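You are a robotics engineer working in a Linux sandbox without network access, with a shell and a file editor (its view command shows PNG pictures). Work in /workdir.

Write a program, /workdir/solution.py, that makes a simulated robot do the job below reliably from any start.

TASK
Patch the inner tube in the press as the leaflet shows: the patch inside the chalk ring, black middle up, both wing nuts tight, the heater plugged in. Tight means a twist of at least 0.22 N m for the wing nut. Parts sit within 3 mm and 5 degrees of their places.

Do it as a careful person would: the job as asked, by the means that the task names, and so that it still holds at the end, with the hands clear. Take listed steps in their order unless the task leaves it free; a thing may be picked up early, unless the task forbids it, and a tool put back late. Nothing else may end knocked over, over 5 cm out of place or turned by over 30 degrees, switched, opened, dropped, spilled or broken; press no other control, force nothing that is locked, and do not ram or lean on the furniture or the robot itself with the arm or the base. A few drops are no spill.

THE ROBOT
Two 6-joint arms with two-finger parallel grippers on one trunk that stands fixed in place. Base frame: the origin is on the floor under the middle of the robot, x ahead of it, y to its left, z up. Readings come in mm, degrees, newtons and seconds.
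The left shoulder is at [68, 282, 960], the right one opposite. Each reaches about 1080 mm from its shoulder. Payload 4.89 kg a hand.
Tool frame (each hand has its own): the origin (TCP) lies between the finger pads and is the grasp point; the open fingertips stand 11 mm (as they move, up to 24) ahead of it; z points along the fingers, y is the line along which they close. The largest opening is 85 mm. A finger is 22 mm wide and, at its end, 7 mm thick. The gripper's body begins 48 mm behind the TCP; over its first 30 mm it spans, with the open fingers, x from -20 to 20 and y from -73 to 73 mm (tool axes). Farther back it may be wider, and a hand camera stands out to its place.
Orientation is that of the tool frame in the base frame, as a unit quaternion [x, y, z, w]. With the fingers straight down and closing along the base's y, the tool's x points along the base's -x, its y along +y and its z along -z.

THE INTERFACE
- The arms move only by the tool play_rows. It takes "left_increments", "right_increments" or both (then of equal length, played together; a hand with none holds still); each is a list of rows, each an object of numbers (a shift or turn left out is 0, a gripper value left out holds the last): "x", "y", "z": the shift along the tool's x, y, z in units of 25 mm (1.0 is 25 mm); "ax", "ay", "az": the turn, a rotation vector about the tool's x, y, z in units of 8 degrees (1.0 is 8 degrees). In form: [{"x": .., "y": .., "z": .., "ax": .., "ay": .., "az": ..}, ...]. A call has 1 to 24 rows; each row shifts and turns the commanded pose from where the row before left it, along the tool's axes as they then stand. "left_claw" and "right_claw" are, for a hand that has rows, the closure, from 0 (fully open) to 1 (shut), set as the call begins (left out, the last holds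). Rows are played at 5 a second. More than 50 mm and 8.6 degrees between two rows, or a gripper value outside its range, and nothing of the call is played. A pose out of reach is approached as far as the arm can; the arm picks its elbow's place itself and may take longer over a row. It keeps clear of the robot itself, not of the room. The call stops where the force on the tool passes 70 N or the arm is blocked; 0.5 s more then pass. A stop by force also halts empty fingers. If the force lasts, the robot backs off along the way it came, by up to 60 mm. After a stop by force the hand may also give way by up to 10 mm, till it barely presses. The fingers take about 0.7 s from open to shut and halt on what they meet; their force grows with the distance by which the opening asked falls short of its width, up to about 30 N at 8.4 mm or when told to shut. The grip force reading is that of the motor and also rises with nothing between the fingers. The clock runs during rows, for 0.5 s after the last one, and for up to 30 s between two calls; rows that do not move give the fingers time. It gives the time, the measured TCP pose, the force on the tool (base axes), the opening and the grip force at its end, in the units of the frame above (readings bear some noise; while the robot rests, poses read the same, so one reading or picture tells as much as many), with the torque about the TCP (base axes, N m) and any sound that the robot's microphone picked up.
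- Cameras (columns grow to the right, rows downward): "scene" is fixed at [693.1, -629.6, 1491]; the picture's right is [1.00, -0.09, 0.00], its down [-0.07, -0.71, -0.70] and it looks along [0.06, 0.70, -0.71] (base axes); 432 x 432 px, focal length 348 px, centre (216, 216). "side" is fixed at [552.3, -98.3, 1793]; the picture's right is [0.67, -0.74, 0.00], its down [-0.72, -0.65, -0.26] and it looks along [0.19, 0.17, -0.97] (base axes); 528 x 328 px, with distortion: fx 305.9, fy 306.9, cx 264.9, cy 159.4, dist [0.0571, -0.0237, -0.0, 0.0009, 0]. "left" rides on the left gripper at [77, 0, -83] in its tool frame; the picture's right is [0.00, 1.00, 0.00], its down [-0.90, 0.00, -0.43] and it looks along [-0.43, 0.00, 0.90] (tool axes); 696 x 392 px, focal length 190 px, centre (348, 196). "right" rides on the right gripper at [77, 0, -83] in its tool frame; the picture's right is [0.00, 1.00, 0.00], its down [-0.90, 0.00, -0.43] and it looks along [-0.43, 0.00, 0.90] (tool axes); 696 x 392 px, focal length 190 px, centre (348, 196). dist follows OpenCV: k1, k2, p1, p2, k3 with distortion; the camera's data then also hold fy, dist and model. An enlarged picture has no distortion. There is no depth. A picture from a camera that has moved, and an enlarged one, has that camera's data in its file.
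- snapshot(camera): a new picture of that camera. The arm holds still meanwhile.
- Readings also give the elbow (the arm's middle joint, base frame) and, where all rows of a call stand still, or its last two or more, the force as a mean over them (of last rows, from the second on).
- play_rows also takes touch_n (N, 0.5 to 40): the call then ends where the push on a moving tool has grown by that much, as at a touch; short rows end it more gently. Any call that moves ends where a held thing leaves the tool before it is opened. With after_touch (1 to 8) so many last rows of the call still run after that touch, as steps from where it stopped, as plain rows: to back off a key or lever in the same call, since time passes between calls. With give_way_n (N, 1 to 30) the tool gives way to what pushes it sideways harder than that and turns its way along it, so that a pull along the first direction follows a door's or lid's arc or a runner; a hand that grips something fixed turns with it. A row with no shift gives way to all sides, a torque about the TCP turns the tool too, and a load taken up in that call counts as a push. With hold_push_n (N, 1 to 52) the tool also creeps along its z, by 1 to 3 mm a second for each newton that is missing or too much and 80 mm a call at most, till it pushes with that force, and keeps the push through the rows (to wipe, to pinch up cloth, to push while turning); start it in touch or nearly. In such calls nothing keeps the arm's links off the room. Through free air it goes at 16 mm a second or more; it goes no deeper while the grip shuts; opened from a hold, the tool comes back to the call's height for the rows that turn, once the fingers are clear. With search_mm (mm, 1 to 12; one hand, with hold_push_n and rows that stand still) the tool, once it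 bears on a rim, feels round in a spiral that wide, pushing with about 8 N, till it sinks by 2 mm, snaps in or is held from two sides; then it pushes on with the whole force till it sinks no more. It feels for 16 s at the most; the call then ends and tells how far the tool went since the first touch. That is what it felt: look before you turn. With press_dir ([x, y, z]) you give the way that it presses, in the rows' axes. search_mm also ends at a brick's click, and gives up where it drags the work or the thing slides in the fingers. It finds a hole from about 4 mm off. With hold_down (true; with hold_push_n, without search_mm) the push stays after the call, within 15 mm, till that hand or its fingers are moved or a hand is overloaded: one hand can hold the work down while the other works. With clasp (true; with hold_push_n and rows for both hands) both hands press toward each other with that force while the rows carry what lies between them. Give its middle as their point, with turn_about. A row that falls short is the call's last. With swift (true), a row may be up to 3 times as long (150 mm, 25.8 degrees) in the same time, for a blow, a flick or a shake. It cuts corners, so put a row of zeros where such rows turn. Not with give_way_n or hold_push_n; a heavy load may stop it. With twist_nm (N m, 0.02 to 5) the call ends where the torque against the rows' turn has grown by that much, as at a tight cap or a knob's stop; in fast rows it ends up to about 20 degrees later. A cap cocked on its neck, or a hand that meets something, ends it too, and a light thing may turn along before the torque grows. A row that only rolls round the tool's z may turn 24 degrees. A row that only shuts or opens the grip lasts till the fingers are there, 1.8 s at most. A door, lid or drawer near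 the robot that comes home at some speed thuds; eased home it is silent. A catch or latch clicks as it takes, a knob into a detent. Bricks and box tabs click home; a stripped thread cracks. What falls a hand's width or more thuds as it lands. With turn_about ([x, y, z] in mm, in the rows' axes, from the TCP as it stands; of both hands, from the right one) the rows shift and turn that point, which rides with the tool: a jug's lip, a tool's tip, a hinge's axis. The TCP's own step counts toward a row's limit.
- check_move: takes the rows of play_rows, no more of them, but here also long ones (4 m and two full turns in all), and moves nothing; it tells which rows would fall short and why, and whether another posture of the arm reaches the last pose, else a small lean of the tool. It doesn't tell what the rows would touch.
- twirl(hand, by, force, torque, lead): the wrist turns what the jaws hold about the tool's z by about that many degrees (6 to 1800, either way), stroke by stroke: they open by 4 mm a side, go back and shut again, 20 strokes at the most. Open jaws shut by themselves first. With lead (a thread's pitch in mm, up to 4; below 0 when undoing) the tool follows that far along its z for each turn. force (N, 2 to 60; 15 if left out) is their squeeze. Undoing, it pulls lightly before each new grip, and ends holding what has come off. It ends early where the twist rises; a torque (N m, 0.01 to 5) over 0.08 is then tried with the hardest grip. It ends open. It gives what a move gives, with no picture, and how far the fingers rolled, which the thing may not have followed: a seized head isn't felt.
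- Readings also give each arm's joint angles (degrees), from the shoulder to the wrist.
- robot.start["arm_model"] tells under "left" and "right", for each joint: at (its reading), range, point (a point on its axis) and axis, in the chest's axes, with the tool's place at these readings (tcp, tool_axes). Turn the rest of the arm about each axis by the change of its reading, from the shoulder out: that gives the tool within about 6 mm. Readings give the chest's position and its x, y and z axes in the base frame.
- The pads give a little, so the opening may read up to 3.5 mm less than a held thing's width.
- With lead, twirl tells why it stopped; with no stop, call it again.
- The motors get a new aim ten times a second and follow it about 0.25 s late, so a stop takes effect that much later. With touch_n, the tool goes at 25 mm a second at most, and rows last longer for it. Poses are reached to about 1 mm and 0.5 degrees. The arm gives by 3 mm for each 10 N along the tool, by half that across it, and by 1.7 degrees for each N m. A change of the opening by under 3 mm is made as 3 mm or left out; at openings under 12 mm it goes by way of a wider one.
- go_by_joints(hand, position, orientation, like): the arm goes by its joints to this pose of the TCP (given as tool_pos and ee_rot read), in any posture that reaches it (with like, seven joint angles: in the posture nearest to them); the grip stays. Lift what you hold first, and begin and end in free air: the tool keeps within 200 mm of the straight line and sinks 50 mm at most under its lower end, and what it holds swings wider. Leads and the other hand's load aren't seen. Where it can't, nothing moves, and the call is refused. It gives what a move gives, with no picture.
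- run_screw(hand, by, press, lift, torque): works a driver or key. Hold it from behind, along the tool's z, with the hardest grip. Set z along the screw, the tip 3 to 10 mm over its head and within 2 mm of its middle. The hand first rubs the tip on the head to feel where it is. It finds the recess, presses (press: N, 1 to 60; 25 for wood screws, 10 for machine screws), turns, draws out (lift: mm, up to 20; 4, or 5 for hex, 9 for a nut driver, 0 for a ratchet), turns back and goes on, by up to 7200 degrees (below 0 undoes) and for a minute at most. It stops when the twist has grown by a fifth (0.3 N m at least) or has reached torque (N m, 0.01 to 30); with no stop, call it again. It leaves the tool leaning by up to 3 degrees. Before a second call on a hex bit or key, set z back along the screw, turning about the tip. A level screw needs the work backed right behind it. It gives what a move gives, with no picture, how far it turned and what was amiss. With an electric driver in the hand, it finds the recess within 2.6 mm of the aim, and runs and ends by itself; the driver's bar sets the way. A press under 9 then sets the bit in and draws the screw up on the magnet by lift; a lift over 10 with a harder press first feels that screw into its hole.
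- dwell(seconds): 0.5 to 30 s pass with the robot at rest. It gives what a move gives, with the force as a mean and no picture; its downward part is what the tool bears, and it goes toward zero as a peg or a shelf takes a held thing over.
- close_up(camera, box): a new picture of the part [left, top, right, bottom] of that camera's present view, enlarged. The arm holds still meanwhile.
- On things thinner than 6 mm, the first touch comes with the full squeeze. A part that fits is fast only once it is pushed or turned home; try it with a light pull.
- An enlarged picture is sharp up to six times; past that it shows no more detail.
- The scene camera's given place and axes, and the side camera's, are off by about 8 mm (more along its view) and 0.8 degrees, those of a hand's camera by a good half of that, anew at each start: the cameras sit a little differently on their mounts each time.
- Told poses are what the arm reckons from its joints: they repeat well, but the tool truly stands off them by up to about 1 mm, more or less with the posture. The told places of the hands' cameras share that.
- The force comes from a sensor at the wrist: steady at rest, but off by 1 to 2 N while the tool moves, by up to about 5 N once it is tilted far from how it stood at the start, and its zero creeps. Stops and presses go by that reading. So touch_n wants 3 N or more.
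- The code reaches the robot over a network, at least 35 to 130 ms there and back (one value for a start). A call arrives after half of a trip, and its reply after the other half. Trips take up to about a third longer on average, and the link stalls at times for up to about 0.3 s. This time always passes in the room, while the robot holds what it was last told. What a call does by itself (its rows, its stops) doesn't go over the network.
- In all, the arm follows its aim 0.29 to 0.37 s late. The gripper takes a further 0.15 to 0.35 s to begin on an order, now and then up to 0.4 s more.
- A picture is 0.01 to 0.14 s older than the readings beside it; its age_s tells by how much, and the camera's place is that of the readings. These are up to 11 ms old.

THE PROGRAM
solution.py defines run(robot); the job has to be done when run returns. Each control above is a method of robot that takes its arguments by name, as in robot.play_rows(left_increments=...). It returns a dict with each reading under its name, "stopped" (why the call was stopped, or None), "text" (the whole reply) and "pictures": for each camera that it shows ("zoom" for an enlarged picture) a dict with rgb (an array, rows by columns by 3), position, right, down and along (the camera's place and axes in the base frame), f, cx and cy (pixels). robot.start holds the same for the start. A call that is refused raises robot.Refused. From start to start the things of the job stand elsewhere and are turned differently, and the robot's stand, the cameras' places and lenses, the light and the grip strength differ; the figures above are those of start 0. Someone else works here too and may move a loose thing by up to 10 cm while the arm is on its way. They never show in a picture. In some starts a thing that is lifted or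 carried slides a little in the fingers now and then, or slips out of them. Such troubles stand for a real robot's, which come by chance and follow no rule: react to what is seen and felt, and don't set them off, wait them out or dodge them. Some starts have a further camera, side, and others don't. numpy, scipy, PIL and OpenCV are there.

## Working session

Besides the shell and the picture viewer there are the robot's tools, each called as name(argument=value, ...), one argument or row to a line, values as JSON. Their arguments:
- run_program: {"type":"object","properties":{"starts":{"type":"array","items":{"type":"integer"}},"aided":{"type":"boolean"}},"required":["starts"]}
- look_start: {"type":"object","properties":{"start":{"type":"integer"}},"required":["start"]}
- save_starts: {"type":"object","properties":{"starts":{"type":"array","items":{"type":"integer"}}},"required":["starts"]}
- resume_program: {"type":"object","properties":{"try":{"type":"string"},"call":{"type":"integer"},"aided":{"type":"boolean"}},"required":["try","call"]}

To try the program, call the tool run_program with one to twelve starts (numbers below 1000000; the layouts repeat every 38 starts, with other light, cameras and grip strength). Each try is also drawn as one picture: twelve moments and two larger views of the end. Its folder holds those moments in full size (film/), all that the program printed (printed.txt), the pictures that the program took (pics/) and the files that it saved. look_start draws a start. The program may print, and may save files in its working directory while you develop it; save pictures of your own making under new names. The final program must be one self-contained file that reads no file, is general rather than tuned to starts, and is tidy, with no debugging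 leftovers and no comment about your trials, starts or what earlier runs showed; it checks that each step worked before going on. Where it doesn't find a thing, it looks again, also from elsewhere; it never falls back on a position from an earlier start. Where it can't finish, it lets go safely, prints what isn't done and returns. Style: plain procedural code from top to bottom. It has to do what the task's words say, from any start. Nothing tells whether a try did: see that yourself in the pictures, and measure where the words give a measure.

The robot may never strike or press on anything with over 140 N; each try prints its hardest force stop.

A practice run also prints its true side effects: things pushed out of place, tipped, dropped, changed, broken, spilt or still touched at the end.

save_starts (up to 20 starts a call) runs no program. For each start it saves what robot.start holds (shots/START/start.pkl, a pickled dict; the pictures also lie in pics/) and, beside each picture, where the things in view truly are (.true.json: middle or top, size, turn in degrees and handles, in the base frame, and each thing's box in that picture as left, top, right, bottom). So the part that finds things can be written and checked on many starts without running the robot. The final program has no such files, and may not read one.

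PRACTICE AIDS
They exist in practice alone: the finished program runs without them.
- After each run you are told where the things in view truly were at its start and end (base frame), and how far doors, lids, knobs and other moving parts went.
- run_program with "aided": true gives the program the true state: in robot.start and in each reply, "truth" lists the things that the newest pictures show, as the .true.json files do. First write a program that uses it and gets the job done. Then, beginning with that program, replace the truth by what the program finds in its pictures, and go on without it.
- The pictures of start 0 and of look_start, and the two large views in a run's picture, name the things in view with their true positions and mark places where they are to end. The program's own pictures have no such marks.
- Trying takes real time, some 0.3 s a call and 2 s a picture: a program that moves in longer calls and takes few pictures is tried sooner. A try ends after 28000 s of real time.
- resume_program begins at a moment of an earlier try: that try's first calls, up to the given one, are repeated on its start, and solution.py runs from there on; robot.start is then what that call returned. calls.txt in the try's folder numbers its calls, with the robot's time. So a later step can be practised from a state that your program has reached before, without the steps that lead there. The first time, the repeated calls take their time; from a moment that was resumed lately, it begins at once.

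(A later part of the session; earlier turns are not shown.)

run_program(
  starts=[232,233,234,235,236,237,238,239,240,241,242,243],
)

```text
start 232: the program ran to its end; ended at 776 s after 436 calls; force stops 0; side effects: none; picture: runs/131_start232/film.png
truly, at the start (base frame, mm): rubber patch middle [540.0, 226.0, 761.0], turned -110.0 degrees; round mould plate middle [695.0, 287.0, 744.0], turned -24.0 degrees; heater block middle [658.0, 412.0, 762.0], turned 66.0 degrees; clamp bar middle [577.0, -214.0, 745.0], turned 62.0 degrees; wing nut middle [562.0, 43.0, 750.0], turned 95.0 degrees; wing nut middle [505.0, 40.0, 750.0], turned 95.0 degrees; heater plug middle [777.0, -107.0, 749.0], turned 85.0 degrees; blue plug middle [676.0, 538.0, 746.0], turned -90.0 degrees; blue lead middle [579.0, 561.0, 743.0]; blue plug middle [676.0, 584.0, 746.0], turned -90.0 degrees; orange plug middle [676.0, 636.0, 746.0], turned -90.0 degrees; orange lead middle [579.0, 659.0, 743.0]; orange plug middle [676.0, 682.0, 746.0], turned -90.0 degrees; patch rest middle [540.0, 226.0, 750.0], turned -110.0 degrees; heater lead middle [864.0, -103.0, 744.0]
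truly, at the end (base frame, mm): rubber patch middle [690.0, 35.0, 781.0], turned -149.0 degrees; round mould plate middle [690.0, 35.0, 787.0], turned 11.0 degrees; heater block middle [691.0, 35.0, 813.0], turned 90.0 degrees; clamp bar middle [690.0, 34.0, 822.0], turned 90.0 degrees; wing nut middle [636.0, 35.0, 837.0], turned 159.0 degrees; wing nut middle [744.0, 35.0, 837.0], turned -35.0 degrees; heater plug middle [690.0, 35.0, 848.0], turned 0.0 degrees; blue lead middle [579.0, 561.0, 743.0]; blue plug middle [676.0, 538.0, 746.0], turned -90.0 degrees; patch rest middle [540.0, 226.0, 750.0], turned -110.0 degrees; orange lead middle [579.0, 659.0, 743.0]; blue plug middle [676.0, 584.0, 746.0], turned -90.0 degrees; orange plug middle [676.0, 636.0, 746.0], turned -90.0 degrees

start 233: the program ran to its end; ended at 700 s after 417 calls; force stops 0; side effects: none; picture: runs/131_start233/film.png
truly, at the start (base frame, mm): rubber patch middle [605.0, -70.0, 761.0], turned -121.0 degrees; round mould plate middle [637.0, -12.0, 744.0], turned -83.0 degrees; heater block middle [673.0, 134.0, 762.0], turned -120.0 degrees; clamp bar middle [643.0, -425.0, 745.0], turned 42.0 degrees; wing nut middle [589.0, -143.0, 750.0], turned 162.0 degrees; wing nut middle [543.0, -236.0, 750.0], turned 112.0 degrees; heater plug middle [891.0, -308.0, 749.0], turned 93.0 degrees; blue lead middle [629.0, 361.0, 743.0]; blue plug middle [726.0, 338.0, 746.0], turned -90.0 degrees; patch rest middle [605.0, -70.0, 750.0], turned -121.0 degrees; blue plug middle [726.0, 384.0, 746.0], turned -90.0 degrees; orange plug middle [726.0, 436.0, 746.0], turned -90.0 degrees; orange lead middle [629.0, 459.0, 743.0]; orange plug middle [726.0, 482.0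, 746.0], turned -90.0 degrees
truly, at the end (base frame, mm): rubber patch middle [740.0, -165.0, 781.0], turned -144.0 degrees; round mould plate middle [741.0, -165.0, 787.0], turned -103.0 degrees; heater block middle [740.0, -165.0, 813.0], turned -90.0 degrees; clamp bar middle [741.0, -166.0, 822.0], turned 90.0 degrees; wing nut middle [686.0, -165.0, 837.0], turned 169.0 degrees; wing nut middle [794.0, -165.0, 837.0], turned 154.0 degrees; heater plug middle [740.0, -165.0, 849.0], turned 0.0 degrees; orange lead middle [629.0, 459.0, 743.0]; blue lead middle [629.0, 361.0, 743.0]; orange plug middle [726.0, 436.0, 746.0], turned -90.0 degrees; orange plug middle [726.0, 482.0, 746.0], turned -90.0 degrees; blue plug middle [726.0, 384.0, 746.0], turned -90.0 degrees; purple plug middle [726.0, 534.0, 746.0], turned -90.0 degrees; blue plug middle [726.0, 338.0, 746.0], turned -90.0 degrees

start 234: the program ran to its end; ended at 811 s after 458 calls; force stops 0; side effects: none; picture: runs/131_start234/film.png
truly, at the start (base frame, mm): rubber patch middle [668.0, 50.0, 761.0], turned -97.0 degrees; round mould plate middle [707.0, 195.0, 744.0], turned 11.0 degrees; heater block middle [700.0, 332.0, 762.0], turned -145.0 degrees; clamp bar middle [735.0, -357.0, 745.0], turned -76.0 degrees; wing nut middle [663.0, -89.0, 750.0], turned -24.0 degrees; wing nut middle [756.0, -195.0, 750.0], turned 76.0 degrees; heater plug middle [995.0, -151.0, 749.0], turned 83.0 degrees; patch rest middle [668.0, 50.0, 750.0], turned -97.0 degrees
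truly, at the end (base frame, mm): rubber patch middle [840.0, -65.0, 781.0], turned -118.0 degrees; round mould plate middle [840.0, -65.0, 787.0], turned -30.0 degrees; heater block middle [840.0, -65.0, 813.0], turned -90.0 degrees; clamp bar middle [839.0, -65.0, 822.0], turned -90.0 degrees; wing nut middle [786.0, -65.0, 837.0], turned -15.0 degrees; wing nut middle [894.0, -65.0, 837.0], turned -20.0 degrees; heater plug middle [840.0, -65.0, 848.0], turned 0.0 degrees; blue lead middle [729.0, 461.0, 743.0]; orange lead middle [729.0, 559.0, 743.0]

start 235: the program ran to its end; ended at 790 s after 362 calls; force stops 0; side effects: none; picture: runs/131_start235/film.png
truly, at the start (base frame, mm): rubber patch middle [704.0, 69.0, 761.0], turned -75.0 degrees; round mould plate middle [747.0, 160.0, 744.0], turned -103.0 degrees; heater block middle [720.0, 286.0, 762.0], turned 92.0 degrees; clamp bar middle [641.0, -329.0, 745.0], turned 165.0 degrees; wing nut middle [738.0, -227.0, 750.0], turned 5.0 degrees; wing nut middle [636.0, 21.0, 750.0], turned 66.0 degrees; heater plug middle [918.0, -200.0, 749.0], turned 94.0 degrees; patch rest middle [704.0, 69.0, 750.0], turned -75.0 degrees
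truly, at the end (base frame, mm): rubber patch middle [790.0, -65.0, 781.0], turned -105.0 degrees; round mould plate middle [766.0, 15.0, 786.0], turned -116.0 degrees; heater block middle [720.0, 286.0, 762.0], turned 92.0 degrees; clamp bar middle [641.0, -329.0, 745.0], turned 165.0 degrees; wing nut middle [738.0, -227.0, 750.0], turned 5.0 degrees; wing nut middle [636.0, 21.0, 750.0], turned 66.0 degrees; heater plug middle [918.0, -200.0, 749.0], turned 94.0 degrees; blue lead middle [679.0, 461.0, 743.0]; orange lead middle [679.0, 559.0, 743.0]; blue plug middle [776.0, 438.0, 746.0], turned -90.0 degrees
Stopped because the plate could not be picked up. Not done: plate, block, bar, wing nuts, plug

start 236: the program ran to its end; ended at 760 s after 426 calls; force stops 0; side effects: none; picture: runs/131_start236/film.png
truly, at the start (base frame, mm): rubber patch middle [744.0, 82.0, 761.0], turned -102.0 degrees; round mould plate middle [724.0, -36.0, 744.0], turned 0.0 degrees; heater block middle [704.0, 225.0, 762.0], turned 29.0 degrees; clamp bar middle [777.0, -325.0, 745.0], turned 96.0 degrees; wing nut middle [915.0, -243.0, 750.0], turned -136.0 degrees; wing nut middle [772.0, -386.0, 750.0], turned -45.0 degrees; heater plug middle [989.0, -215.0, 749.0], turned 82.0 degrees; patch rest middle [744.0, 82.0, 750.0], turned -102.0 degrees; blue lead middle [729.0, 461.0, 743.0]; blue plug middle [826.0, 438.0, 746.0], turned -90.0 degrees; blue plug middle [826.0, 484.0, 746.0], turned -90.0 degrees
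truly, at the end (base frame, mm): rubber patch middle [840.0, -65.0, 781.0], turned -125.0 degrees; round mould plate middle [841.0, -65.0, 787.0], turned -37.0 degrees; heater block middle [840.0, -66.0, 813.0], turned 90.0 degrees; clamp bar middle [840.0, -66.0, 822.0], turned 90.0 degrees; wing nut middle [786.0, -65.0, 837.0], turned 162.0 degrees; wing nut middle [894.0, -65.0, 837.0], turned -20.0 degrees; heater plug middle [840.0, -66.0, 848.0], turned 0.0 degrees; blue lead middle [729.0, 461.0, 743.0]; orange lead middle [729.0, 559.0, 743.0]

start 237: the program ran to its end; ended at 777 s after 435 calls; force stops 0; side effects: none; picture: runs/131_start237/film.png
truly, at the start (base frame, mm): rubber patch middle [613.0, 39.0, 761.0], turned -117.0 degrees; round mould plate middle [638.0, -78.0, 744.0], turned -4.0 degrees; heater block middle [668.0, 202.0, 762.0], turned 168.0 degrees; clamp bar middle [737.0, -324.0, 745.0], turned 155.0 degrees; wing nut middle [563.0, -114.0, 750.0], turned -161.0 degrees; wing nut middle [625.0, -278.0, 750.0], turned -158.0 degrees; heater plug middle [860.0, -193.0, 749.0], turned 90.0 degrees; patch rest middle [613.0, 39.0, 750.0], turned -117.0 degrees; blue lead middle [629.0, 461.0, 743.0]; blue plug middle [726.0, 438.0, 746.0], turned -90.0 degrees; blue plug middle [726.0, 484.0, 746.0], turned -90.0 degrees
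truly, at the end (base frame, mm): rubber patch middle [740.0, -64.0, 781.0], turned -139.0 degrees; round mould plate middle [740.0, -65.0, 787.0], turned -15.0 degrees; heater block middle [740.0, -66.0, 813.0], turned 90.0 degrees; clamp bar middle [740.0, -64.0, 822.0], turned 90.0 degrees; wing nut middle [686.0, -65.0, 837.0], turned 170.0 degrees; wing nut middle [794.0, -65.0, 837.0], turned 153.0 degrees; heater plug middle [740.0, -66.0, 848.0], turned 0.0 degrees; blue lead middle [629.0, 461.0, 743.0]; orange lead middle [629.0, 559.0, 743.0]; blue plug middle [726.0, 438.0, 746.0], turned -90.0 degrees; blue plug middle [726.0, 484.0, 746.0], turned -90.0 degrees; orange plug middle [726.0, 536.0, 746.0], turned -90.0 degrees; orange plug middle [726.0, 582.0, 746.0], turned -90.0 degrees

start 238: the program ran to its end; ended at 817 s after 443 calls; force stops 0; side effects: none; picture: runs/131_start238/film.png
truly, at the start (base frame, mm): rubber patch middle [675.0, 52.0, 761.0], turned -99.0 degrees; round mould plate middle [696.0, 260.0, 744.0], turned 14.0 degrees; heater block middle [696.0, 367.0, 762.0], turned 68.0 degrees; clamp bar middle [779.0, -171.0, 745.0], turned 51.0 degrees; wing nut middle [745.0, 171.0, 750.0], turned -79.0 degrees; wing nut middle [761.0, -66.0, 750.0], turned -168.0 degrees; heater plug middle [967.0, -79.0, 749.0], turned 88.0 degrees; blue lead middle [729.0, 561.0, 743.0]; patch rest middle [675.0, 52.0, 750.0], turned -99.0 degrees; blue plug middle [826.0, 538.0, 746.0], turned -90.0 degrees
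truly, at the end (base frame, mm): rubber patch middle [840.0, 35.0, 781.0], turned -121.0 degrees; round mould plate middle [840.0, 34.0, 787.0], turned 16.0 degrees; heater block middle [840.0, 34.0, 813.0], turned 90.0 degrees; clamp bar middle [839.0, 35.0, 822.0], turned 90.0 degrees; wing nut middle [894.0, 35.0, 837.0], turned -10.0 degrees; wing nut middle [786.0, 35.0, 837.0], turned 154.0 degrees; heater plug middle [840.0, 34.0, 848.0], turned 0.0 degrees; blue lead middle [729.0, 561.0, 743.0]

start 239: the program ran to its end; ended at 769 s after 432 calls; force stops 0; side effects: none; picture: runs/131_start239/film.png
truly, at the start (base frame, mm): rubber patch middle [636.0, -28.0, 761.0], turned -125.0 degrees; round mould plate middle [667.0, -165.0, 744.0], turned -105.0 degrees; heater block middle [690.0, 125.0, 762.0], turned 47.0 degrees; clamp bar middle [687.0, -411.0, 745.0], turned -106.0 degrees; wing nut middle [606.0, -295.0, 750.0], turned 124.0 degrees; wing nut middle [731.0, -313.0, 750.0], turned 75.0 degrees; heater plug middle [953.0, -287.0, 749.0], turned 84.0 degrees; patch rest middle [636.0, -28.0, 750.0], turned -125.0 degrees; blue lead middle [679.0, 361.0, 743.0]; blue plug middle [776.0, 338.0, 746.0], turned -90.0 degrees
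truly, at the end (base frame, mm): rubber patch middle [790.0, -164.0, 781.0], turned -148.0 degrees; round mould plate middle [790.0, -164.0, 787.0], turned -117.0 degrees; heater block middle [790.0, -165.0, 813.0], turned 90.0 degrees; clamp bar middle [790.0, -164.0, 822.0], turned -90.0 degrees; wing nut middle [844.0, -165.0, 837.0], turned 161.0 degrees; wing nut middle [736.0, -165.0, 837.0], turned -11.0 degrees; heater plug middle [790.0, -165.0, 848.0], turned 0.0 degrees; orange lead middle [679.0, 459.0, 743.0]; blue lead middle [679.0, 361.0, 743.0]; orange plug middle [776.0, 436.0, 746.0], turned -90.0 degrees; orange plug middle [776.0, 482.0, 746.0], turned -90.0 degrees

start 240: the program ran to its end; ended at 852 s after 507 calls; force stops 0; side effects: none; picture: runs/131_start240/film.png
truly, at the start (base frame, mm): rubber patch middle [587.0, 41.0, 761.0], turned -109.0 degrees; round mould plate middle [584.0, -68.0, 744.0], turned -41.0 degrees; heater block middle [674.0, 148.0, 762.0], turned 173.0 degrees; clamp bar middle [749.0, -343.0, 745.0], turned -172.0 degrees; wing nut middle [606.0, -224.0, 750.0], turned 152.0 degrees; wing nut middle [611.0, -287.0, 750.0], turned -64.0 degrees; heater plug middle [863.0, -219.0, 749.0], turned 89.0 degrees; patch rest middle [587.0, 41.0, 750.0], turned -109.0 degrees
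truly, at the end (base frame, mm): rubber patch middle [740.0, -115.0, 781.0], turned -147.0 degrees; round mould plate middle [741.0, -116.0, 787.0], turned 135.0 degrees; heater block middle [739.0, -115.0, 813.0], turned 89.0 degrees; clamp bar middle [740.0, -115.0, 822.0], turned -90.0 degrees; wing nut middle [794.0, -115.0, 837.0], turned 166.0 degrees; wing nut middle [686.0, -115.0, 837.0], turned -20.0 degrees; heater plug middle [739.0, -115.0, 848.0], turned 0.0 degrees; blue lead middle [629.0, 411.0, 743.0]; orange lead middle [629.0, 509.0, 743.0]; blue plug middle [726.0, 434.0, 746.0], turned -90.0 degrees; orange plug middle [726.0, 486.0, 746.0], turned -90.0 degrees; blue plug middle [726.0, 388.0, 746.0], turned -90.0 degrees; orange plug middle [726.0, 532.0, 746.0], turned -90.0 degrees; purple plug middle [726.0, 584.0, 746.0], turned -90.0 degrees

start 241: the program ran to its end; ended at 762 s after 434 calls; force stops 0; side effects: none; picture: runs/131_start241/film.png
truly, at the start (base frame, mm): rubber patch middle [709.0, 95.0, 761.0], turned -86.0 degrees; round mould plate middle [706.0, -82.0, 744.0], turned 157.0 degrees; heater block middle [759.0, 266.0, 762.0], turned -137.0 degrees; clamp bar middle [763.0, -337.0, 745.0], turned -61.0 degrees; wing nut middle [698.0, -219.0, 750.0], turned 22.0 degrees; wing nut middle [764.0, -222.0, 750.0], turned 144.0 degrees; heater plug middle [974.0, -171.0, 749.0], turned 83.0 degrees; patch rest middle [709.0, 95.0, 750.0], turned -86.0 degrees; blue lead middle [729.0, 461.0, 743.0]; blue plug middle [826.0, 438.0, 746.0], turned -90.0 degrees; blue plug middle [826.0, 484.0, 746.0], turned -90.0 degrees; orange lead middle [729.0, 559.0, 743.0]; orange plug middle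 [826.0, 536.0, 746.0], turned -90.0 degrees
truly, at the end (base frame, mm): rubber patch middle [841.0, -65.0, 781.0], turned -108.0 degrees; round mould plate middle [841.0, -65.0, 787.0], turned 148.0 degrees; heater block middle [841.0, -65.0, 813.0], turned -90.0 degrees; clamp bar middle [841.0, -65.0, 822.0], turned -90.0 degrees; wing nut middle [894.0, -65.0, 837.0], turned -25.0 degrees; wing nut middle [786.0, -65.0, 837.0], turned 170.0 degrees; heater plug middle [841.0, -65.0, 848.0], turned 0.0 degrees; blue lead middle [729.0, 461.0, 743.0]; orange lead middle [729.0, 559.0, 743.0]

start 242: the program ran to its end; ended at 794 s after 440 calls; force stops 0; side effects: none; picture: runs/131_start242/film.png
truly, at the start (base frame, mm): rubber patch middle [679.0, 35.0, 761.0], turned -103.0 degrees; round mould plate middle [901.0, 119.0, 744.0], turned -44.0 degrees; heater block middle [819.0, 330.0, 762.0], turned 128.0 degrees; clamp bar middle [864.0, -338.0, 745.0], turned 10.0 degrees; wing nut middle [745.0, -174.0, 750.0], turned 151.0 degrees; wing nut middle [715.0, -86.0, 750.0], turned -111.0 degrees; heater plug middle [958.0, -184.0, 749.0], turned 84.0 degrees; patch rest middle [679.0, 35.0, 750.0], turned -103.0 degrees
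truly, at the end (base frame, mm): rubber patch middle [840.0, -65.0, 781.0], turned -125.0 degrees; round mould plate middle [840.0, -65.0, 787.0], turned -10.0 degrees; heater block middle [841.0, -65.0, 813.0], turned 90.0 degrees; clamp bar middle [840.0, -66.0, 822.0], turned 90.0 degrees; wing nut middle [786.0, -65.0, 837.0], turned 165.0 degrees; wing nut middle [894.0, -65.0, 837.0], turned 158.0 degrees; heater plug middle [841.0, -65.0, 848.0], turned 0.0 degrees; blue lead middle [729.0, 461.0, 743.0]; orange lead middle [729.0, 559.0, 743.0]

start 243: the program ran to its end; ended at 767 s after 430 calls; force stops 0; side effects: none; picture: runs/131_start243/film.png
truly, at the start (base frame, mm): rubber patch middle [677.0, 23.0, 761.0], turned -68.0 degrees; round mould plate middle [686.0, 110.0, 744.0], turned -91.0 degrees; heater block middle [696.0, 246.0, 762.0], turned -3.0 degrees; clamp bar middle [715.0, -394.0, 745.0], turned -70.0 degrees; wing nut middle [624.0, -145.0, 750.0], turned 112.0 degrees; wing nut middle [641.0, -81.0, 750.0], turned 138.0 degrees; heater plug middle [909.0, -248.0, 749.0], turned 88.0 degrees; blue lead middle [679.0, 411.0, 743.0]; blue plug middle [776.0, 388.0, 746.0], turned -90.0 degrees; patch rest middle [677.0, 23.0, 750.0], turned -68.0 degrees; blue plug middle [776.0, 434.0, 746.0], turned -90.0 degrees; orange lead middle [679.0, 509.0, 743.0]; orange plug middle [776.0, 486.0, 746.0], turned -90.0 degrees
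truly, at the end (base frame, mm): rubber patch middle [790.0, -115.0, 781.0], turned -91.0 degrees; round mould plate middle [791.0, -115.0, 787.0], turned -118.0 degrees; heater block middle [789.0, -115.0, 813.0], turned 89.0 degrees; clamp bar middle [791.0, -115.0, 822.0], turned -90.0 degrees; wing nut middle [844.0, -115.0, 837.0], turned 158.0 degrees; wing nut middle [736.0, -115.0, 837.0], turned 132.0 degrees; heater plug middle [789.0, -115.0, 849.0], turned 0.0 degrees; blue lead middle [679.0, 411.0, 743.0]; orange lead middle [679.0, 509.0, 743.0]; blue plug middle [776.0, 434.0, 746.0], turned -90.0 degrees; orange plug middle [776.0, 486.0, 746.0], turned -90.0 degrees
```

View /workdir/runs/131_start235/film.png

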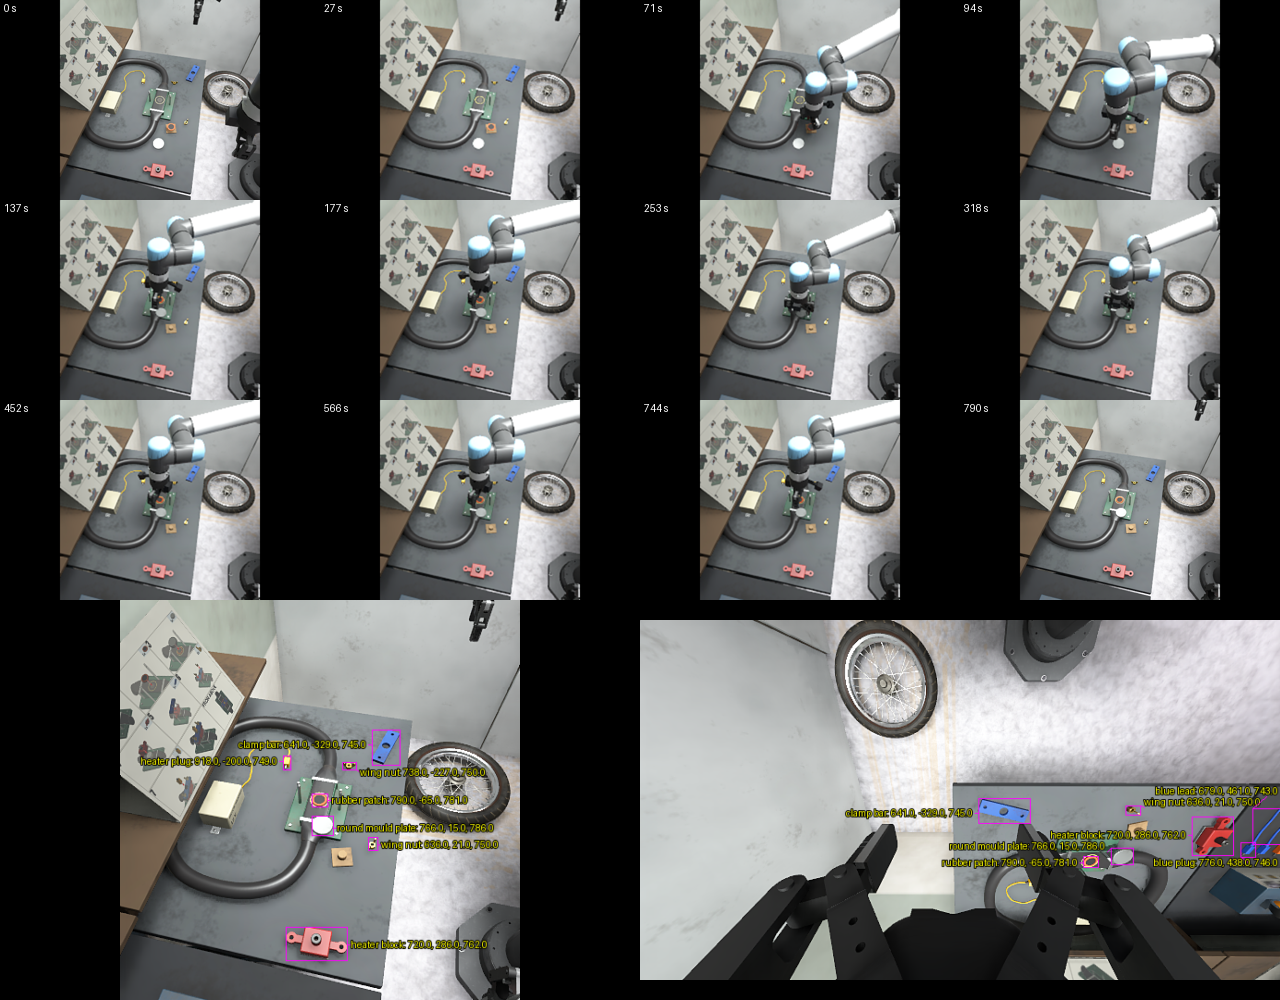

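```bash
cd /workdir; ls runs/131_start235 runs/131_start235/pics | head -150; cat p2_press.py p3_parts.py
```

```text
runs/131_start235:
calls.txt
film
film.png
pics
printed.txt
solution.py

runs/131_start235/pics:
000_left.json
000_left.png
000_right.json
000_right.png
000_scene.json
000_scene.png
000_side.json
000_side.png
002_zoom.json
002_zoom.png
004_zoom.json
004_zoom.png
008_zoom.json
008_zoom.png
011_zoom.json
011_zoom.png
013_zoom.json
013_zoom.png
016_zoom.json
016_zoom.png
018_zoom.json
018_zoom.png
022_zoom.json
022_zoom.png
025_zoom.json
025_zoom.png
027_zoom.json
027_zoom.png
030_zoom.json
030_zoom.png
032_zoom.json
032_zoom.png
036_zoom.json
036_zoom.png
040_zoom.json
040_zoom.png
044_zoom.json
044_zoom.png
046_zoom.json
046_zoom.png
056_zoom.json
056_zoom.png
067_zoom.json
067_zoom.png
068_zoom.json
068_zoom.png
071_zoom.json
071_zoom.png
073_zoom.json
073_zoom.png
083_zoom.json
083_zoom.png
086_zoom.json
086_zoom.png
088_zoom.json
088_zoom.png
099_zoom.json
099_zoom.png
101_zoom.json
101_zoom.png
104_zoom.json
104_zoom.png
106_zoom.json
106_zoom.png
116_zoom.json
116_zoom.png
119_zoom.json
119_zoom.png
128_zoom.json
128_zoom.png
131_zoom.json
131_zoom.png
140_zoom.json
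140_zoom.png
142_zoom.json
142_zoom.png
152_zoom.json
152_zoom.png
154_zoom.json
154_zoom.png
163_zoom.json
163_zoom.png
166_zoom.json
166_zoom.png
175_zoom.json
175_zoom.png
177_zoom.json
177_zoom.png
186_zoom.json
186_zoom.png
188_zoom.json
188_zoom.png
197_zoom.json
197_zoom.png
200_zoom.json
200_zoom.png
208_zoom.json
208_zoom.png
211_zoom.json
211_zoom.png
219_zoom.json
219_zoom.png
222_zoom.json
222_zoom.png
230_zoom.json
230_zoom.png
233_zoom.json
233_zoom.png
241_zoom.json
241_zoom.png
244_zoom.json
244_zoom.png
252_zoom.json
252_zoom.png
255_zoom.json
255_zoom.png
263_zoom.json
263_zoom.png
265_zoom.json
265_zoom.png
274_zoom.json
274_zoom.png
276_zoom.json
276_zoom.png
285_zoom.json
285_zoom.png
287_zoom.json
287_zoom.png
296_zoom.json
296_zoom.png
298_zoom.json
298_zoom.png
306_zoom.json
306_zoom.png
309_zoom.json
309_zoom.png
317_zoom.json
317_zoom.png
319_zoom.json
319_zoom.png
328_zoom.json


# ---------------------------------------------------------------- the press

RING_RADIUS = 23.3
RING_HEIGHT = 40.0
BASE = np.array([75.0, 90.0])  # half the length of its sides
STUD_SPAN = 54.0
STUD_TOP = 58.7
TUBE_RADIUS = 20.0
TUBE_BEND = 150.0  # the tube's middle line runs at this distance round the oblong TUBE_CORE
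TUBE_CORE = np.array([[150.0, -130.0], [277.0, 130.0]])
SURVEY_OFFSETS = ((0.0, 0.0), (-120.0, 90.0), (60.0, -110.0), (-60.0, 0.0))
BOLTS = np.array([[x, y, -25.2] for x in (-61.0, 61.0) for y in (-76.0, 76.0)])


def bright_lines(image):
    grey = cv2.GaussianBlur(image.mean(2), (0, 0), 0.7)
    return cv2.morphologyEx(grey, cv2.MORPH_TOPHAT, cv2.getStructuringElement(cv2.MORPH_ELLIPSE, (7, 7)))


def find_ring(view, near, half):
    """Middle and apparent radius of the chalk ring on the level plane through near, or None."""
    image, points = top_view(view, near, np.add(half, 32), 1.0)
    lines = np.sqrt(bright_lines(image))
    distance = np.hypot(*np.mgrid[-32:33, -32:33])
    best = (0.0, None, None)
    for radius in RING_RADIUS + np.arange(-2, 2.1):
        pattern = np.exp(-(distance - radius) ** 2 / 2.5).astype(np.float32)
        match = cv2.matchTemplate(lines, pattern, cv2.TM_CCOEFF_NORMED)
        i, j = np.unravel_index(match.argmax(), match.shape)
        if match[i, j] > best[0]:
            best = (match[i, j], points[i + 32, j + 32], radius)
    score, middle, radius = best
    if score < 0.45:
        return None
    grey, spokes, steps = view["rgb"].mean(2), ring_points(1.0, 90), np.arange(-3, 3.01, 0.2)
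    for _ in range(3):
        profile = sample(grey, project(view, middle + spokes[:, None] * (radius + steps)[:, None]))
        ground = np.maximum(profile[:, :2].mean(1), profile[:, -2:].mean(1))[:, None]
        weight = np.maximum(profile - (ground + profile.max(1, keepdims=True)) / 2, 0)
        clear = weight.sum(1) > 0.4 * np.median(weight.sum(1))
        offsets = (weight @ steps)[clear] / weight.sum(1)[clear]
        terms = np.c_[spokes[clear, :2], np.ones(clear.sum())]
        change = least_squares(lambda c: terms @ c - offsets, np.zeros(3), loss="cauchy", f_scale=0.15).x
        middle, radius = middle + vec(*change[:2], 0), radius + change[2]
    return middle, radius


def find_bolt(view, near):
    """Middle of a bright bolt head on the press's base, or None."""
    image, points = top_view(view, near, 11, 0.25)
    grey = cv2.GaussianBlur(image.min(2), (0, 0), 1.5)
    ground, peak = np.median(grey), np.percentile(grey[16:-16, 16:-16], 94)
    count, labels, stats, _ = cv2.connectedComponentsWithStats((grey > (ground + peak) / 2).astype(np.uint8))
    for k in range(1, count):
        left, top, wide, tall, area = stats[k]
        inside = min(left, top) > 0 and max(left + wide, top + tall) < len(grey)
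        if inside and peak > ground + 0.13 and 400 < area < 1700 and area > 0.6 * max(wide, tall) ** 2:
            return points[labels == k].mean(0)
    return None


def press_marks(view, near):
    """The ring's middle and the bolt heads in a picture, as (point on the press, pixel) pairs."""
    ring = find_ring(view, near, 35)
    if ring is None:
        return []
    marks = [(np.zeros(3), project(view, ring[0]))]
    middle = view["place"] + (ring[0] - view["place"]) * RING_RADIUS / ring[1]
    for bolt in BOLTS:
        found = find_bolt(view, middle + bolt)
        if found is not None:
            marks.append((bolt, project(view, found)))
    return marks


def calibrate(hand):
    """Look at the press from five wrist poses; solve for the camera's seat and the press's place."""
    near = state["ring"]
    away = (near - shoulder(hand)) * [1, 1, 0]
    ahead, across = unit(away), np.cross(UP, unit(away))
    facing = bearing(ahead) + SIDE[hand] * 9.0
    seen = []

    def misfit(x):
        errors = [project(remounted(view, x[:6]), x[6:9] + points @ turn(UP * x[9]).T) - pixels
                  for view, points, pixels in seen]
        return np.r_[np.concatenate(errors).ravel(), x[:3] / 50, x[3:6] / 5]

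    for height in (160.0, 135.0, 190.0):
        spot = near - ahead * max(np.linalg.norm(away) - 840.0, 0.0) + UP * height
        for aside, roll, lean in ((0, 0, 0), (0, 80, 0), (-50, 0, 25), (50, 0, -25), (0, -80, 0)):
            travel(hand, *drawn_in(hand, spot + aside * across, attitude(facing + roll, lean * across[:2])),
                   opening=85.0, rest=3)
            view = look(hand, near + BOLTS * 1.35)
            marks = press_marks(view, near)
            if marks:
                seen.append((view, np.array([m[0] for m in marks]), np.array([m[1] for m in marks])))
        if len(seen) >= 4 and sum(len(points) for _, points, _ in seen) >= 12:
            solution = least_squares(misfit, np.r_[state["mount"][hand], near, 0.0], loss="cauchy", f_scale=0.5)
            note("calibrate", hand, [len(s[1]) for s in seen], solution.x, np.percentile(np.abs(solution.fun), [50, 80, 100]))
            if np.percentile(np.abs(solution.fun), 80) < 1.0:
                state["mount"][hand], state["ring"] = solution.x[:6], solution.x[6:9]
                state["press"][hand] = solution.x[6:9], solution.x[9]
                return
    raise Trouble("the press could not be measured")


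def other(hand):
    return HANDS[1 - HANDS.index(hand)]


def press_frame(hand):
    return turn(UP * state["press"][hand][1])


def on_press(hand, x=0.0, y=0.0, z=0.0):
    """A point given from the ring's middle, as this hand has measured the press."""
    return state["press"][hand][0] + press_frame(hand) @ vec(x, y, z)


def table_height(hand):
    return on_press(hand)[2] - RING_HEIGHT


def off_tube(hand, points):
    """How far points lie outside the tube's middle line, and the way outward there."""
    local = (points - on_press(hand))[..., :2]
    out = local - np.clip(local, *TUBE_CORE)
    distance = np.linalg.norm(out, axis=-1)
    return distance - TUBE_BEND, out @ np.eye(2, 3) / np.maximum(distance, 1.0)[..., None]


def over_base(hand, points):
    """How far the innermost of these points reaches over the edge of the press's base."""
    return max((BASE - np.abs((points - on_press(hand)) @ press_frame(hand))[..., :2]).min(-1).max(), 0.0)


def survey(offset=(0.0, 0.0)):
    """One picture of each half of the table; the table's colour becomes the cameras' grey."""
    state.update(survey=[], emptied={})
    for hand in HANDS:
        if state["press"]:
            park(other(hand))
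        middle = state["ring"] + vec(offset[0], offset[1] + 210.0 * SIDE[hand], -RING_HEIGHT)
        lookout = drawn_in(hand, middle + vec(-110.0, 0.0, 420.0), attitude(0.0, (13.0, 0.0)))
        travel(hand, *lookout, opening=85.0, rest=2)
        view = look(hand, middle + np.array([[x, y, 0.0] for x in (-260, 230) for y in (-330, 330)]))
        patch = top_view(view, middle, (110, 150), 4.0)[0].reshape(-1, 3)
        grey = np.maximum(np.median(patch, 0), 1e-3)
        state["grey"][hand] = state["grey"][hand] * grey
        state["survey"].append(dict(view, rgb=view["rgb"] / grey))


def find_press():
    for offset in SURVEY_OFFSETS:
        survey(offset)
        for view in state["survey"]:
            image, points = top_view(view, state["ring"] + vec(*offset, -25.0), (280, 440), 4.0)
            green = cv2.GaussianBlur(paint("press", image), (0, 0), 12)
            base = points[np.unravel_index(green.argmax(), green.shape)]
            ring = find_ring(view, base + UP * 25.0, 100)
            note("press", green.max(), base, ring)
            if ring is not None:
                state["ring"] = ring[0]
                for hand in HANDS:
                    park(other(hand))
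                    calibrate(hand)
                survey()
                return
    raise Trouble("the press was not found")


# ---------------------------------------------------------------- the loose parts

def arc(x, radius, low, high, bevel=0.0, start=0.0, stop=360.0):
    """Outline rows (x, y, normal x, normal y, low, high, bevel) of a round wall; a radius below 0 is a hole."""
    count = max(3, int(abs(radius) * np.radians(stop - start) / 1.5))
    gap = (stop - start) / count / 2
    spokes = ring_points(1.0, count, start + gap, stop + gap)[:, :2]
    return np.c_[[x, 0] + abs(radius) * spokes, np.sign(radius) * spokes, np.tile([low, high, bevel], (count, 1))]


def wall(a, b, low, high, bevel=0.0):
    """Outline rows of a straight wall that faces to the right of the way from a to b."""
    along = np.subtract(b, a)
    count = max(2, int(np.linalg.norm(along) / 1.5))
    points = a + along * ((np.arange(count) + 0.5) / count)[:, None]
    return np.c_[points, np.tile([*unit(vec(along[1], -along[0])), low, high, bevel], (count, 1))]


def both_ends(*pieces):
    half = np.concatenate(pieces)
    return np.r_[half, half * [-1, -1, -1, -1, 1, 1, 1]]


def both_sides(*pieces):
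    half = np.concatenate(pieces)
    return np.r_[half, half * [1, -1, 1, -1, 1, 1, 1]]


WING = [(0, 7.5), (9, 11), (10.5, 15.5), (7.5, 19.3), (3.5, 18.3), (-6, 8.5), (-10, 8.5)]
OUTLINES = {
    "patch": np.r_[arc(0, 20.1, 0, 3), arc(0, -14.25, 3.4, 3.4)],
    "plate": arc(0, 27, 6, 8),
    "block": both_ends(wall((27, 27), (-27, 27), 4, 26, 2), wall((30, 10), (30, 24), 4, 26, 2),
                       wall((30, -24), (30, -10), 4, 26, 2), arc(54, 11.5, 8, 18, 0, -130, 130),
                       arc(54, -4.7, 8, 18), wall((43, 8), (36, 8), 8, 18), wall((36, -8), (43, -8), 8, 18)),
    "bar": both_ends(wall((66, 19), (-66, 19), 0, 10), wall((68, -18), (68, 18), 0, 10),
                     arc(54, -5.2, 0, 10), arc(0, -13, 0, 10, 0, -90, 90)),
    "fallen bar": both_ends(wall((66, 5), (-66, 5), 0, 38), wall((68, -4), (68, 4), 0, 38)),
    "nut": both_ends(arc(0, 8.5, 0, 10, 0, 20, 160), arc(0, -4.25, 0, 10, 0, -90, 90),
                     wall((18, 1.5), (12, 1.5), 9, 19), wall((12, -1.5), (18, -1.5), 9, 19),
                     wall((19.5, -1.2), (19.5, 1.2), 12, 20, 3.5)),
    "fallen nut": both_sides(wall((0, 0), (0, 7), 2, 15), wall((-10, 8), (-10, 0), 2, 15),
                             *[wall(a, b, 7, 10) for a, b in zip(WING, WING[1:])]),
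    "plug": both_ends(wall((11.5, 9), (-11.5, 9), 0, 18, 2.5), wall((14, -6.5), (14, 6.5), 0, 18, 2.5)),
}
SYMMETRY = {"patch": 1, "plate": 1, "fallen nut": 360}
FACE = {"patch": 3.0, "plate": 8.0, "block": 20.0, "bar": 10.0, "fallen bar": 19.0,
        "nut": 10.0, "fallen nut": 9.0, "plug": 14.0}


def ramp(values, low, high):
    return np.clip((values - low) / (high - low), 0, 1)


def paint(kind, image):
    """How much each pixel of a white-balanced picture has the colour of this kind of part."""
    red, green, blue = np.moveaxis(image, -1, 0) / (cv2.dilate(image.max(-1), np.ones((3, 3))) + 0.1)
    light = np.log(np.maximum(image.min(-1), 0.05))
    yellow = ramp(green - blue, 0.04, 0.6) * ramp(red - green, 0.5, 0.35) * ramp(green - red, 0.1, 0.0)
    return {"patch": ramp(red - green, 0.2, 0.6) * ramp(green - blue, 0.0, 0.1),
            "plate": np.maximum(light, -0.9) * 1.5,
            "block": ramp(red - green, 0.05, 0.6) * ramp(green - blue, 0.2, 0.1),
            "bar": ramp(blue - red, 0.06, 0.6),
            "nut": np.maximum(yellow, ramp(light, 0.2, 0.6)),
            "plug": np.maximum(yellow, ramp(light, 0.4, 0.7) * ramp(green - blue, 0.02, 0.1)),
            "press": ramp(green - np.maximum(red, blue), 0.03, 0.12)}[kind.split()[-1]].astype(np.float32)


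def share_of_outline(matched, in_sight):
    """How well an outline matches; where it is out of sight, it counts only a little against it."""
    return matched / (0.3 + 0.7 * in_sight)


def candidates(kind, view, middle, half, grain, most=4):
    """Places on the level plane through middle that match the part's outline, best first: (score, place, yaw)."""
    outline = OUTLINES[kind]
    radius = int(np.abs(outline[:, :2]).max() * 1.1 / grain) + 2
    image, points = top_view(view, middle + UP * FACE[kind], half, grain)
    smooth = cv2.GaussianBlur(np.maximum(paint(kind, image), -0.3), (0, 0), 1.0)
    hidden = cv2.dilate(sample(view["hidden"], project(view, points)), np.ones((3, 3)))
    pictured = cv2.erode((image.max(2) > 0).astype(np.uint8), np.ones((7, 7)))
    slopes = np.array(np.gradient(smooth)) * (1 - hidden) * pictured
    slopes /= np.hypot(*slopes) + 0.06
    best, best_yaw = np.zeros(smooth.shape, np.float32), np.zeros(smooth.shape)
    for yaw in range(0, SYMMETRY.get(kind, 180), 3 if radius * grain > 50 else 10):
        spin = turn(UP * yaw)[:2, :2]
        cells = tuple(np.round(outline[:, :2] @ spin.T / grain).astype(int).T + radius)
        means = []
        for layer, weights in zip((*slopes, hidden), (*(-spin @ outline[:, 2:4].T), 1.0)):
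            kernel = np.zeros((2 * radius + 1,) * 2, np.float32)
            np.add.at(kernel, cells, weights / len(outline))
            means.append(cv2.filter2D(layer, -1, kernel, borderType=cv2.BORDER_CONSTANT))
        score = share_of_outline(means[0] + means[1], 1 - means[2])
        best_yaw[score > best] = yaw
        best = np.maximum(best, score)
    found = []
    for _ in range(most):
        peak = np.unravel_index(best.argmax(), best.shape)
        found.append((float(best[peak]), points[peak] - UP * FACE[kind], float(best_yaw[peak])))
        best[np.linalg.norm(points - points[peak], axis=-1) < max(12, 0.6 * radius * grain)] = 0
    return found


def orange_disc(view, near):
    """The patch by its colour, however it leans: its middle, the bearing of its slope and its breadth; or None."""
    grain, diameter = 0.5, 2 * OUTLINES["patch"][:, 0].max()
    image, points = top_view(view, near, 160, grain)
    orange = cv2.GaussianBlur(paint("patch", image), (0, 0), 1.0)
    mask = (orange > max(0.55 * orange.max(), 0.33)).astype(np.uint8)
    for edge in cv2.findContours(mask, cv2.RETR_EXTERNAL, cv2.CHAIN_APPROX_NONE)[0]:
        m = cv2.moments(cv2.convexHull(edge))
        spread, ways = np.linalg.eigh(vec([m["mu02"], m["mu11"]], [m["mu11"], m["mu20"]]) / max(m["m00"], 1))
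        breadth, length = 4 * grain * np.sqrt(np.abs(spread))
        if 34 < length < 56 and breadth > 10:
            ray = points[0, 0] + vec(m["m01"], m["m10"], 0) * grain / m["m00"] - view["place"]
            return view["place"] + ray * diameter / length, bearing(ways[:, 0]), breadth * diameter / length
    return None


def silhouette(outline, eye):
    """Where the walls of an outline end as seen from eye, and the outward directions there."""
    normal, (low, high, bevel) = outline[:, 2:4], outline[:, 4:].T
    out, rise = ((eye[:2] - outline[:, :2]) * normal).sum(1), eye[2] - (low + high) / 2
    outward = np.c_[normal * rise[:, None], -out] / np.hypot(out, rise)[:, None]
    corner = np.c_[outline[:, :2] - normal * bevel[:, None], np.where(out < 0, high - bevel, low + bevel)]
    return corner + outward * (bevel[:, None] - 0.25), outward


def fit(kind, view, place, axes, freedom):
    """Pull a part's outline onto the picture's edges; freedom is how far it may shift and turn along its own axes.

    Returns the share of the outline that lies on an edge, and the pose.
    """
    def posed(x):
        return place + axes @ (x * freedom)[:3], axes @ turn((x * freedom)[3:])

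    def pixels(x, points):
        origin, frame = posed(x)
        return project(view, origin + points @ frame.T)

    image, x = cv2.GaussianBlur(paint(kind, view["rgb"]), (0, 0), 0.8), np.zeros(6)
    for span in [9.0] * (kind == "fallen bar") + [5.0, 2.5, 1.2]:
        origin, frame = posed(x)
        points, outward = silhouette(OUTLINES[kind], (view["place"] - origin) @ frame)
        in_sight = sample(view["hidden"], pixels(x, points[None]))[0] < 0.5
        steps = np.arange(-span - 0.6, span + 0.61, 0.15)
        path = pixels(x, points[:, None] + outward[:, None] * steps[:, None])
        profile = sample(image, path, cv2.BORDER_REPLICATE)
        drop, steps = profile[:, :-8] - profile[:, 8:], steps[4:-4]
        peak = (drop * (1 - 0.5 * (steps / span) ** 2)).argmax(1)
        strength = drop[np.arange(len(peak)), peak]
        weight = np.maximum(drop - 0.6 * strength[:, None], 0) * (np.abs(steps - steps[peak, None]) < 1.0)
        seen = in_sight & (strength > 0.12) & ((path > 0) & (path < image.shape[::-1])).all((1, 2))
        if seen.sum() < 8:
            return 0.0, place, axes
        offset = weight[seen] @ steps / weight[seen].sum(1)
        points, outward = points[seen], outward[seen]
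        target = pixels(x, points + outward * offset[:, None])
        across = pixels(x, points + outward) - pixels(x, points)
        across /= (across ** 2).sum(1, keepdims=True)

        def misses(x):
            return ((pixels(x, points) - target) * across).sum(1)

        for _ in range(6):
            miss = misses(x)
            slope = np.stack([(misses(x + 0.01 * e) - miss) / 0.01 for e in np.eye(6)])
            trust = 1 / (1 + (miss / (0.25 * span)) ** 2) ** 2 / (0.4 * span) ** 2
            x = x - np.linalg.solve(slope * trust @ slope.T + np.eye(6), slope * trust @ miss + x)
    return share_of_outline((np.abs(misses(x)) < 0.6).sum() / len(seen), in_sight.mean()), *posed(x)


def raised_bar(view, near):
    """How well the bar matches if it may rest on something near a place on the table, and its pose."""
    view, found = dict(view, hidden=np.zeros_like(view["hidden"])), []
    for level in (10, 25, 40):
        _, place, yaw = candidates("bar", view, near + UP * level, 160, 2.0, 1)[0]
        for pitch in (-25, 0, 25):
            pose = place, turn(UP * yaw) @ turn((0, pitch, 0))
            for _ in range(3):
                quality, *pose = fit("bar", view, *pose, np.full(6, 10.0))
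            found.append((quality, *pose))
    return max(found, key=lambda f: f[0])
```

```bash
cd /workdir && cat montage.py | head -20; cat dev.py; cat mkmulti.py; cat x_drop9.py; cat psum.py
```

```text
import sys, numpy as np
from PIL import Image, ImageDraw
def montage(files, out, cols, scale=1.0, labels=None):
    ims=[Image.open(f).convert('RGB') if isinstance(f,str) else Image.fromarray(f) for f in files]
    w=int(max(i.width for i in ims)*scale); h=int(max(i.height for i in ims)*scale)
    rows=(len(ims)+cols-1)//cols
    M=Image.new('RGB',(w*cols,h*rows))
    for k,i in enumerate(ims):
        i=i.resize((int(i.width*scale),int(i.height*scale)),Image.LANCZOS)
        d=ImageDraw.Draw(i); d.text((3,3),str(labels[k]) if labels else str(k),fill=(255,255,0))
        M.paste(i,((k%cols)*w,(k//cols)*h))
    M.save(out)

import pickle, traceback, os
np.set_printoptions(precision=2,suppress=True,linewidth=200)
NAMES={'patch':'rubber patch','plate':'mould plate','block':'heater block','bar':'clamp bar','nut':'wing nut','plug':'heater plug'}
HALF={'patch':1.5,'plate':4,'block':22,'bar':5,'nut':10,'plug':25}
def fmt(v):
    if isinstance(v,(float,np.floating)): return '%.2f'%v
    if isinstance(v,np.ndarray): return '['+' '.join(('%.2f' if abs(x)<3 else '%.1f')%x for x in v.ravel())+']'
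    if isinstance(v,(list,tuple)): return '('+' '.join(fmt(x) for x in v)+')'
    return str(v)
def note(*a):
    with open('log.txt','a') as f: f.write('%.0f #%d '%(state['readings']['clock'],state.get('calls',0))+' '.join(fmt(x) for x in a)+'\n')
def note_truth(kind,ref):
    if 'truth' not in state['readings']: return
    for cam in (state.get('last_hand','right'),'scene'):
        T=[t for t in call('snapshot',camera=cam)['truth'] if NAMES[kind] in t['name']]
        if T: break
    if not T: return note('  truth',kind,'unseen')
    t=min(T,key=lambda t:np.linalg.norm(np.array(t['centre'])-ref))
    note('  truth',kind,np.array(t['centre'])-UP*HALF[kind]-ref,'yaw',t.get('yaw'),'tilt',t.get('tilt'))
def note_trace(v): state.setdefault("trace",[]).append(v)
_call=call
def call(name,**k):
    state['calls']=state.get('calls',0)+1
    r=_call(name,**k)
    if name=='close_up': state['last_hand']=k['camera']
    if 'sound' in r['text'].lower() or 'heard' in r['text'].lower() or 'microphone' in r['text'].lower():
        note('  SOUND',[l for l in r['text'].split('\n') if any(w in l.lower() for w in('sound','heard','microphone'))][0][:150])
    return r
_look=look
def look(hand,points,most=6.0):
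    v=_look(hand,points,most); v['n']=state['calls']
    with open('views.pkl','ab') as f: pickle.dump(dict({k:x for k,x in v.items() if k not in('rgb','hidden')},grey=state['grey'][hand],hand=hand,tool=tool(hand),truth=state['readings'].get('truth')),f)
    return v
_fit=fit
def fit(kind,view,place,axes,freedom,*a,**k):
    r=_fit(kind,view,place,axes,freedom,*a,**k)
    with open('fits.pkl','ab') as f: pickle.dump(dict(kind=kind,n=view.get('n'),start=(place,axes),freedom=freedom,result=r),f)
    return r
def save_state(tag):
    with open('state_%s.pkl'%tag,'wb') as f: pickle.dump({k:v for k,v in state.items() if k not in('robot','readings','survey')},f)
_run=run
def run(robot):
    try: _run(robot)
    except Exception:
        note(traceback.format_exc()); print('CRASH',traceback.format_exc()[-300:])
    save_state('end')
def note_stack(tag=''):
    if 'truth' not in state['readings']: return
    T=call('snapshot',camera='scene')['truth']; r=np.round((state['ring']-(690,35,780))/50)*50+(690,35,780)
    note('  stack',tag,' '.join('%s%s t%s'%(k,tuple(int(c) for c in np.array(t['centre'])-r),t.get('tilt')) for k in ('patch','plate','block','bar','nut','plug') for t in T if NAMES[k] in t['name'] and np.linalg.norm((np.array(t['centre'])-r)[:2])<70).replace(', ',','))
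def note_state():
    save_state(str(state['calls']))
def restore(robot,text):
    import base64
    state.update(pickle.loads(base64.b64decode(text))); state.update(robot=robot,readings=dict(robot.start),emptied={},survey=[]); state.setdefault('missed',[]); state.setdefault('slid',[])

def note_crash():
    note(traceback.format_exc()[-900:])
def note_where(kind):
    if 'truth' not in state['readings']: return
    r=np.round((state['ring']-(690,35,780))/50)*50+(690,35,780)
    T=call('snapshot',camera='scene')['truth']+call('snapshot',camera=state.get('last_hand','right'))['truth']
    note('  where',kind,sorted({(tuple(int(round(c)) for c in np.array(t['centre'])-r),t.get('tilt')) for t in T if NAMES[kind] in t['name']}))
def rebegin(robot):
    robot.start['pictures']={h:robot.snapshot(camera=h)['pictures'][h] for h in HANDS}
    begin(robot)
"""mkmulti.py TRY:CALL:STATEFILE:KIND ...  -> one dev solution that picks its case by the clock"""
import sys,base64,subprocess
cases={}
for a in sys.argv[1:]:
    t,c,s,k=a.split(':')
    clock=float([l for l in open('runs/%s/calls.txt'%t) if l.split()[0]==c][0].split()[1])
    cases[clock]=(base64.b64encode(open(s if '/' in s else 'runs/%s/%s'%(t,s),'rb').read()),k)
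    print(t,c,clock)
open('_exp.py','w').write('CASES=%r\n'%cases+'''
_find=find
def find(kind,*a):
    r=_find(kind,*a)
    note('FOUND',r[1],r[2]-state['ring']); note_where(kind)
    return r
def run(robot):
    text,kind=CASES[min(CASES,key=lambda c:abs(c-robot.start['clock']))]
    restore(robot,text); state['missed']=[]
    try:
        survey(); stack(kind); note('ALLDONE'); let_go()
    except Exception:
        note(traceback.format_exc()); print('CRASH',traceback.format_exc()[-300:])
    save_state('end')
''')
subprocess.run(['./build.sh','dev','_exp.py'])

import random
random.seed(os.urandom(8))
LEFT=dict(patch=4)
_fetch=fetch
def fetch(kind,*a,**k):
    state['kind']=kind
    return _fetch(kind,*a,**k)
_find=find
def find(kind,*a):
    r=_find(kind,*a); note('FOUND',kind,r[2]-state['ring']); note_where(kind); return r
_carry=carry
def carry(hand,place,axes):
    kind=state['kind']
    if LEFT.get(kind,0)<=0: return _carry(hand,place,axes)
    LEFT[kind]-=1
    global follow
    _follow=follow
    def fake(hand,poses,**o):
        rows=rows_through(hand,poses,25.0)
        k=random.randint(max(3,len(rows)-8),max(3,len(rows)-4))
        for f in range(0,k-1,24): play(hand,rows[f:min(f+24,k-1)])
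        w=width(hand); play(hand,rows[k-1:k]+[row()]*5,w+10)
        note('DROP',kind,tool(hand)[0]-state['ring']); grip(hand,GRIPS[kind][1]); note_where(kind); note_state()
        return 'left the tool'
    follow=fake
    try: return _carry(hand,place,axes)
    finally: follow=_follow

def run(robot):
    begin(robot)
    try:
        find_press()
        for step in ("patch",):
            note('STEP',step); stack(step); state["done"].append(step)
        note('ALLDONE')
    except Exception: note_crash()
    let_go()
    save_state('end')
import sys,glob,re
for d in sorted(glob.glob('runs/%s_*'%sys.argv[1])):
    out=[];drop=False;last=None
    for l in open(d+'/log.txt'):
        w=l.split()
        if 'DROP' in l: drop=True; out.append('\n   '+w[1]+' D')
        elif 'left the tool' in l: out.append('\n   '+w[1]+' SLIP')
        elif '  where' in l:
            p=re.sub(r'[()]','',l.split(None,4)[4] if len(w)>4 else '').split()
            p='(%s)'%','.join(p[:4])
            if drop or p!=last: out.append(p)
            last=p; drop=False
        elif 'stray gripped' in l: out.append('L')
        elif 'not lifted' in l: out[-1]+='x'
        elif ' gripped ' in l: out.append('g%d'%float([x for x in w[3:] if x[0].isdigit()][0]))
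        elif 'sliding' in l: out.append('R' if ' 14.0]' in l else 'S')
        elif 'passed its limit' in l or 'blocked' in l: out.append('FORCE'+w[1])
        elif 'ALLDONE' in l: out.append('DONE')
        elif 'Trouble:' in l or 'Error' in l: out.append(l.strip())
    print(d,' '.join(out))
```

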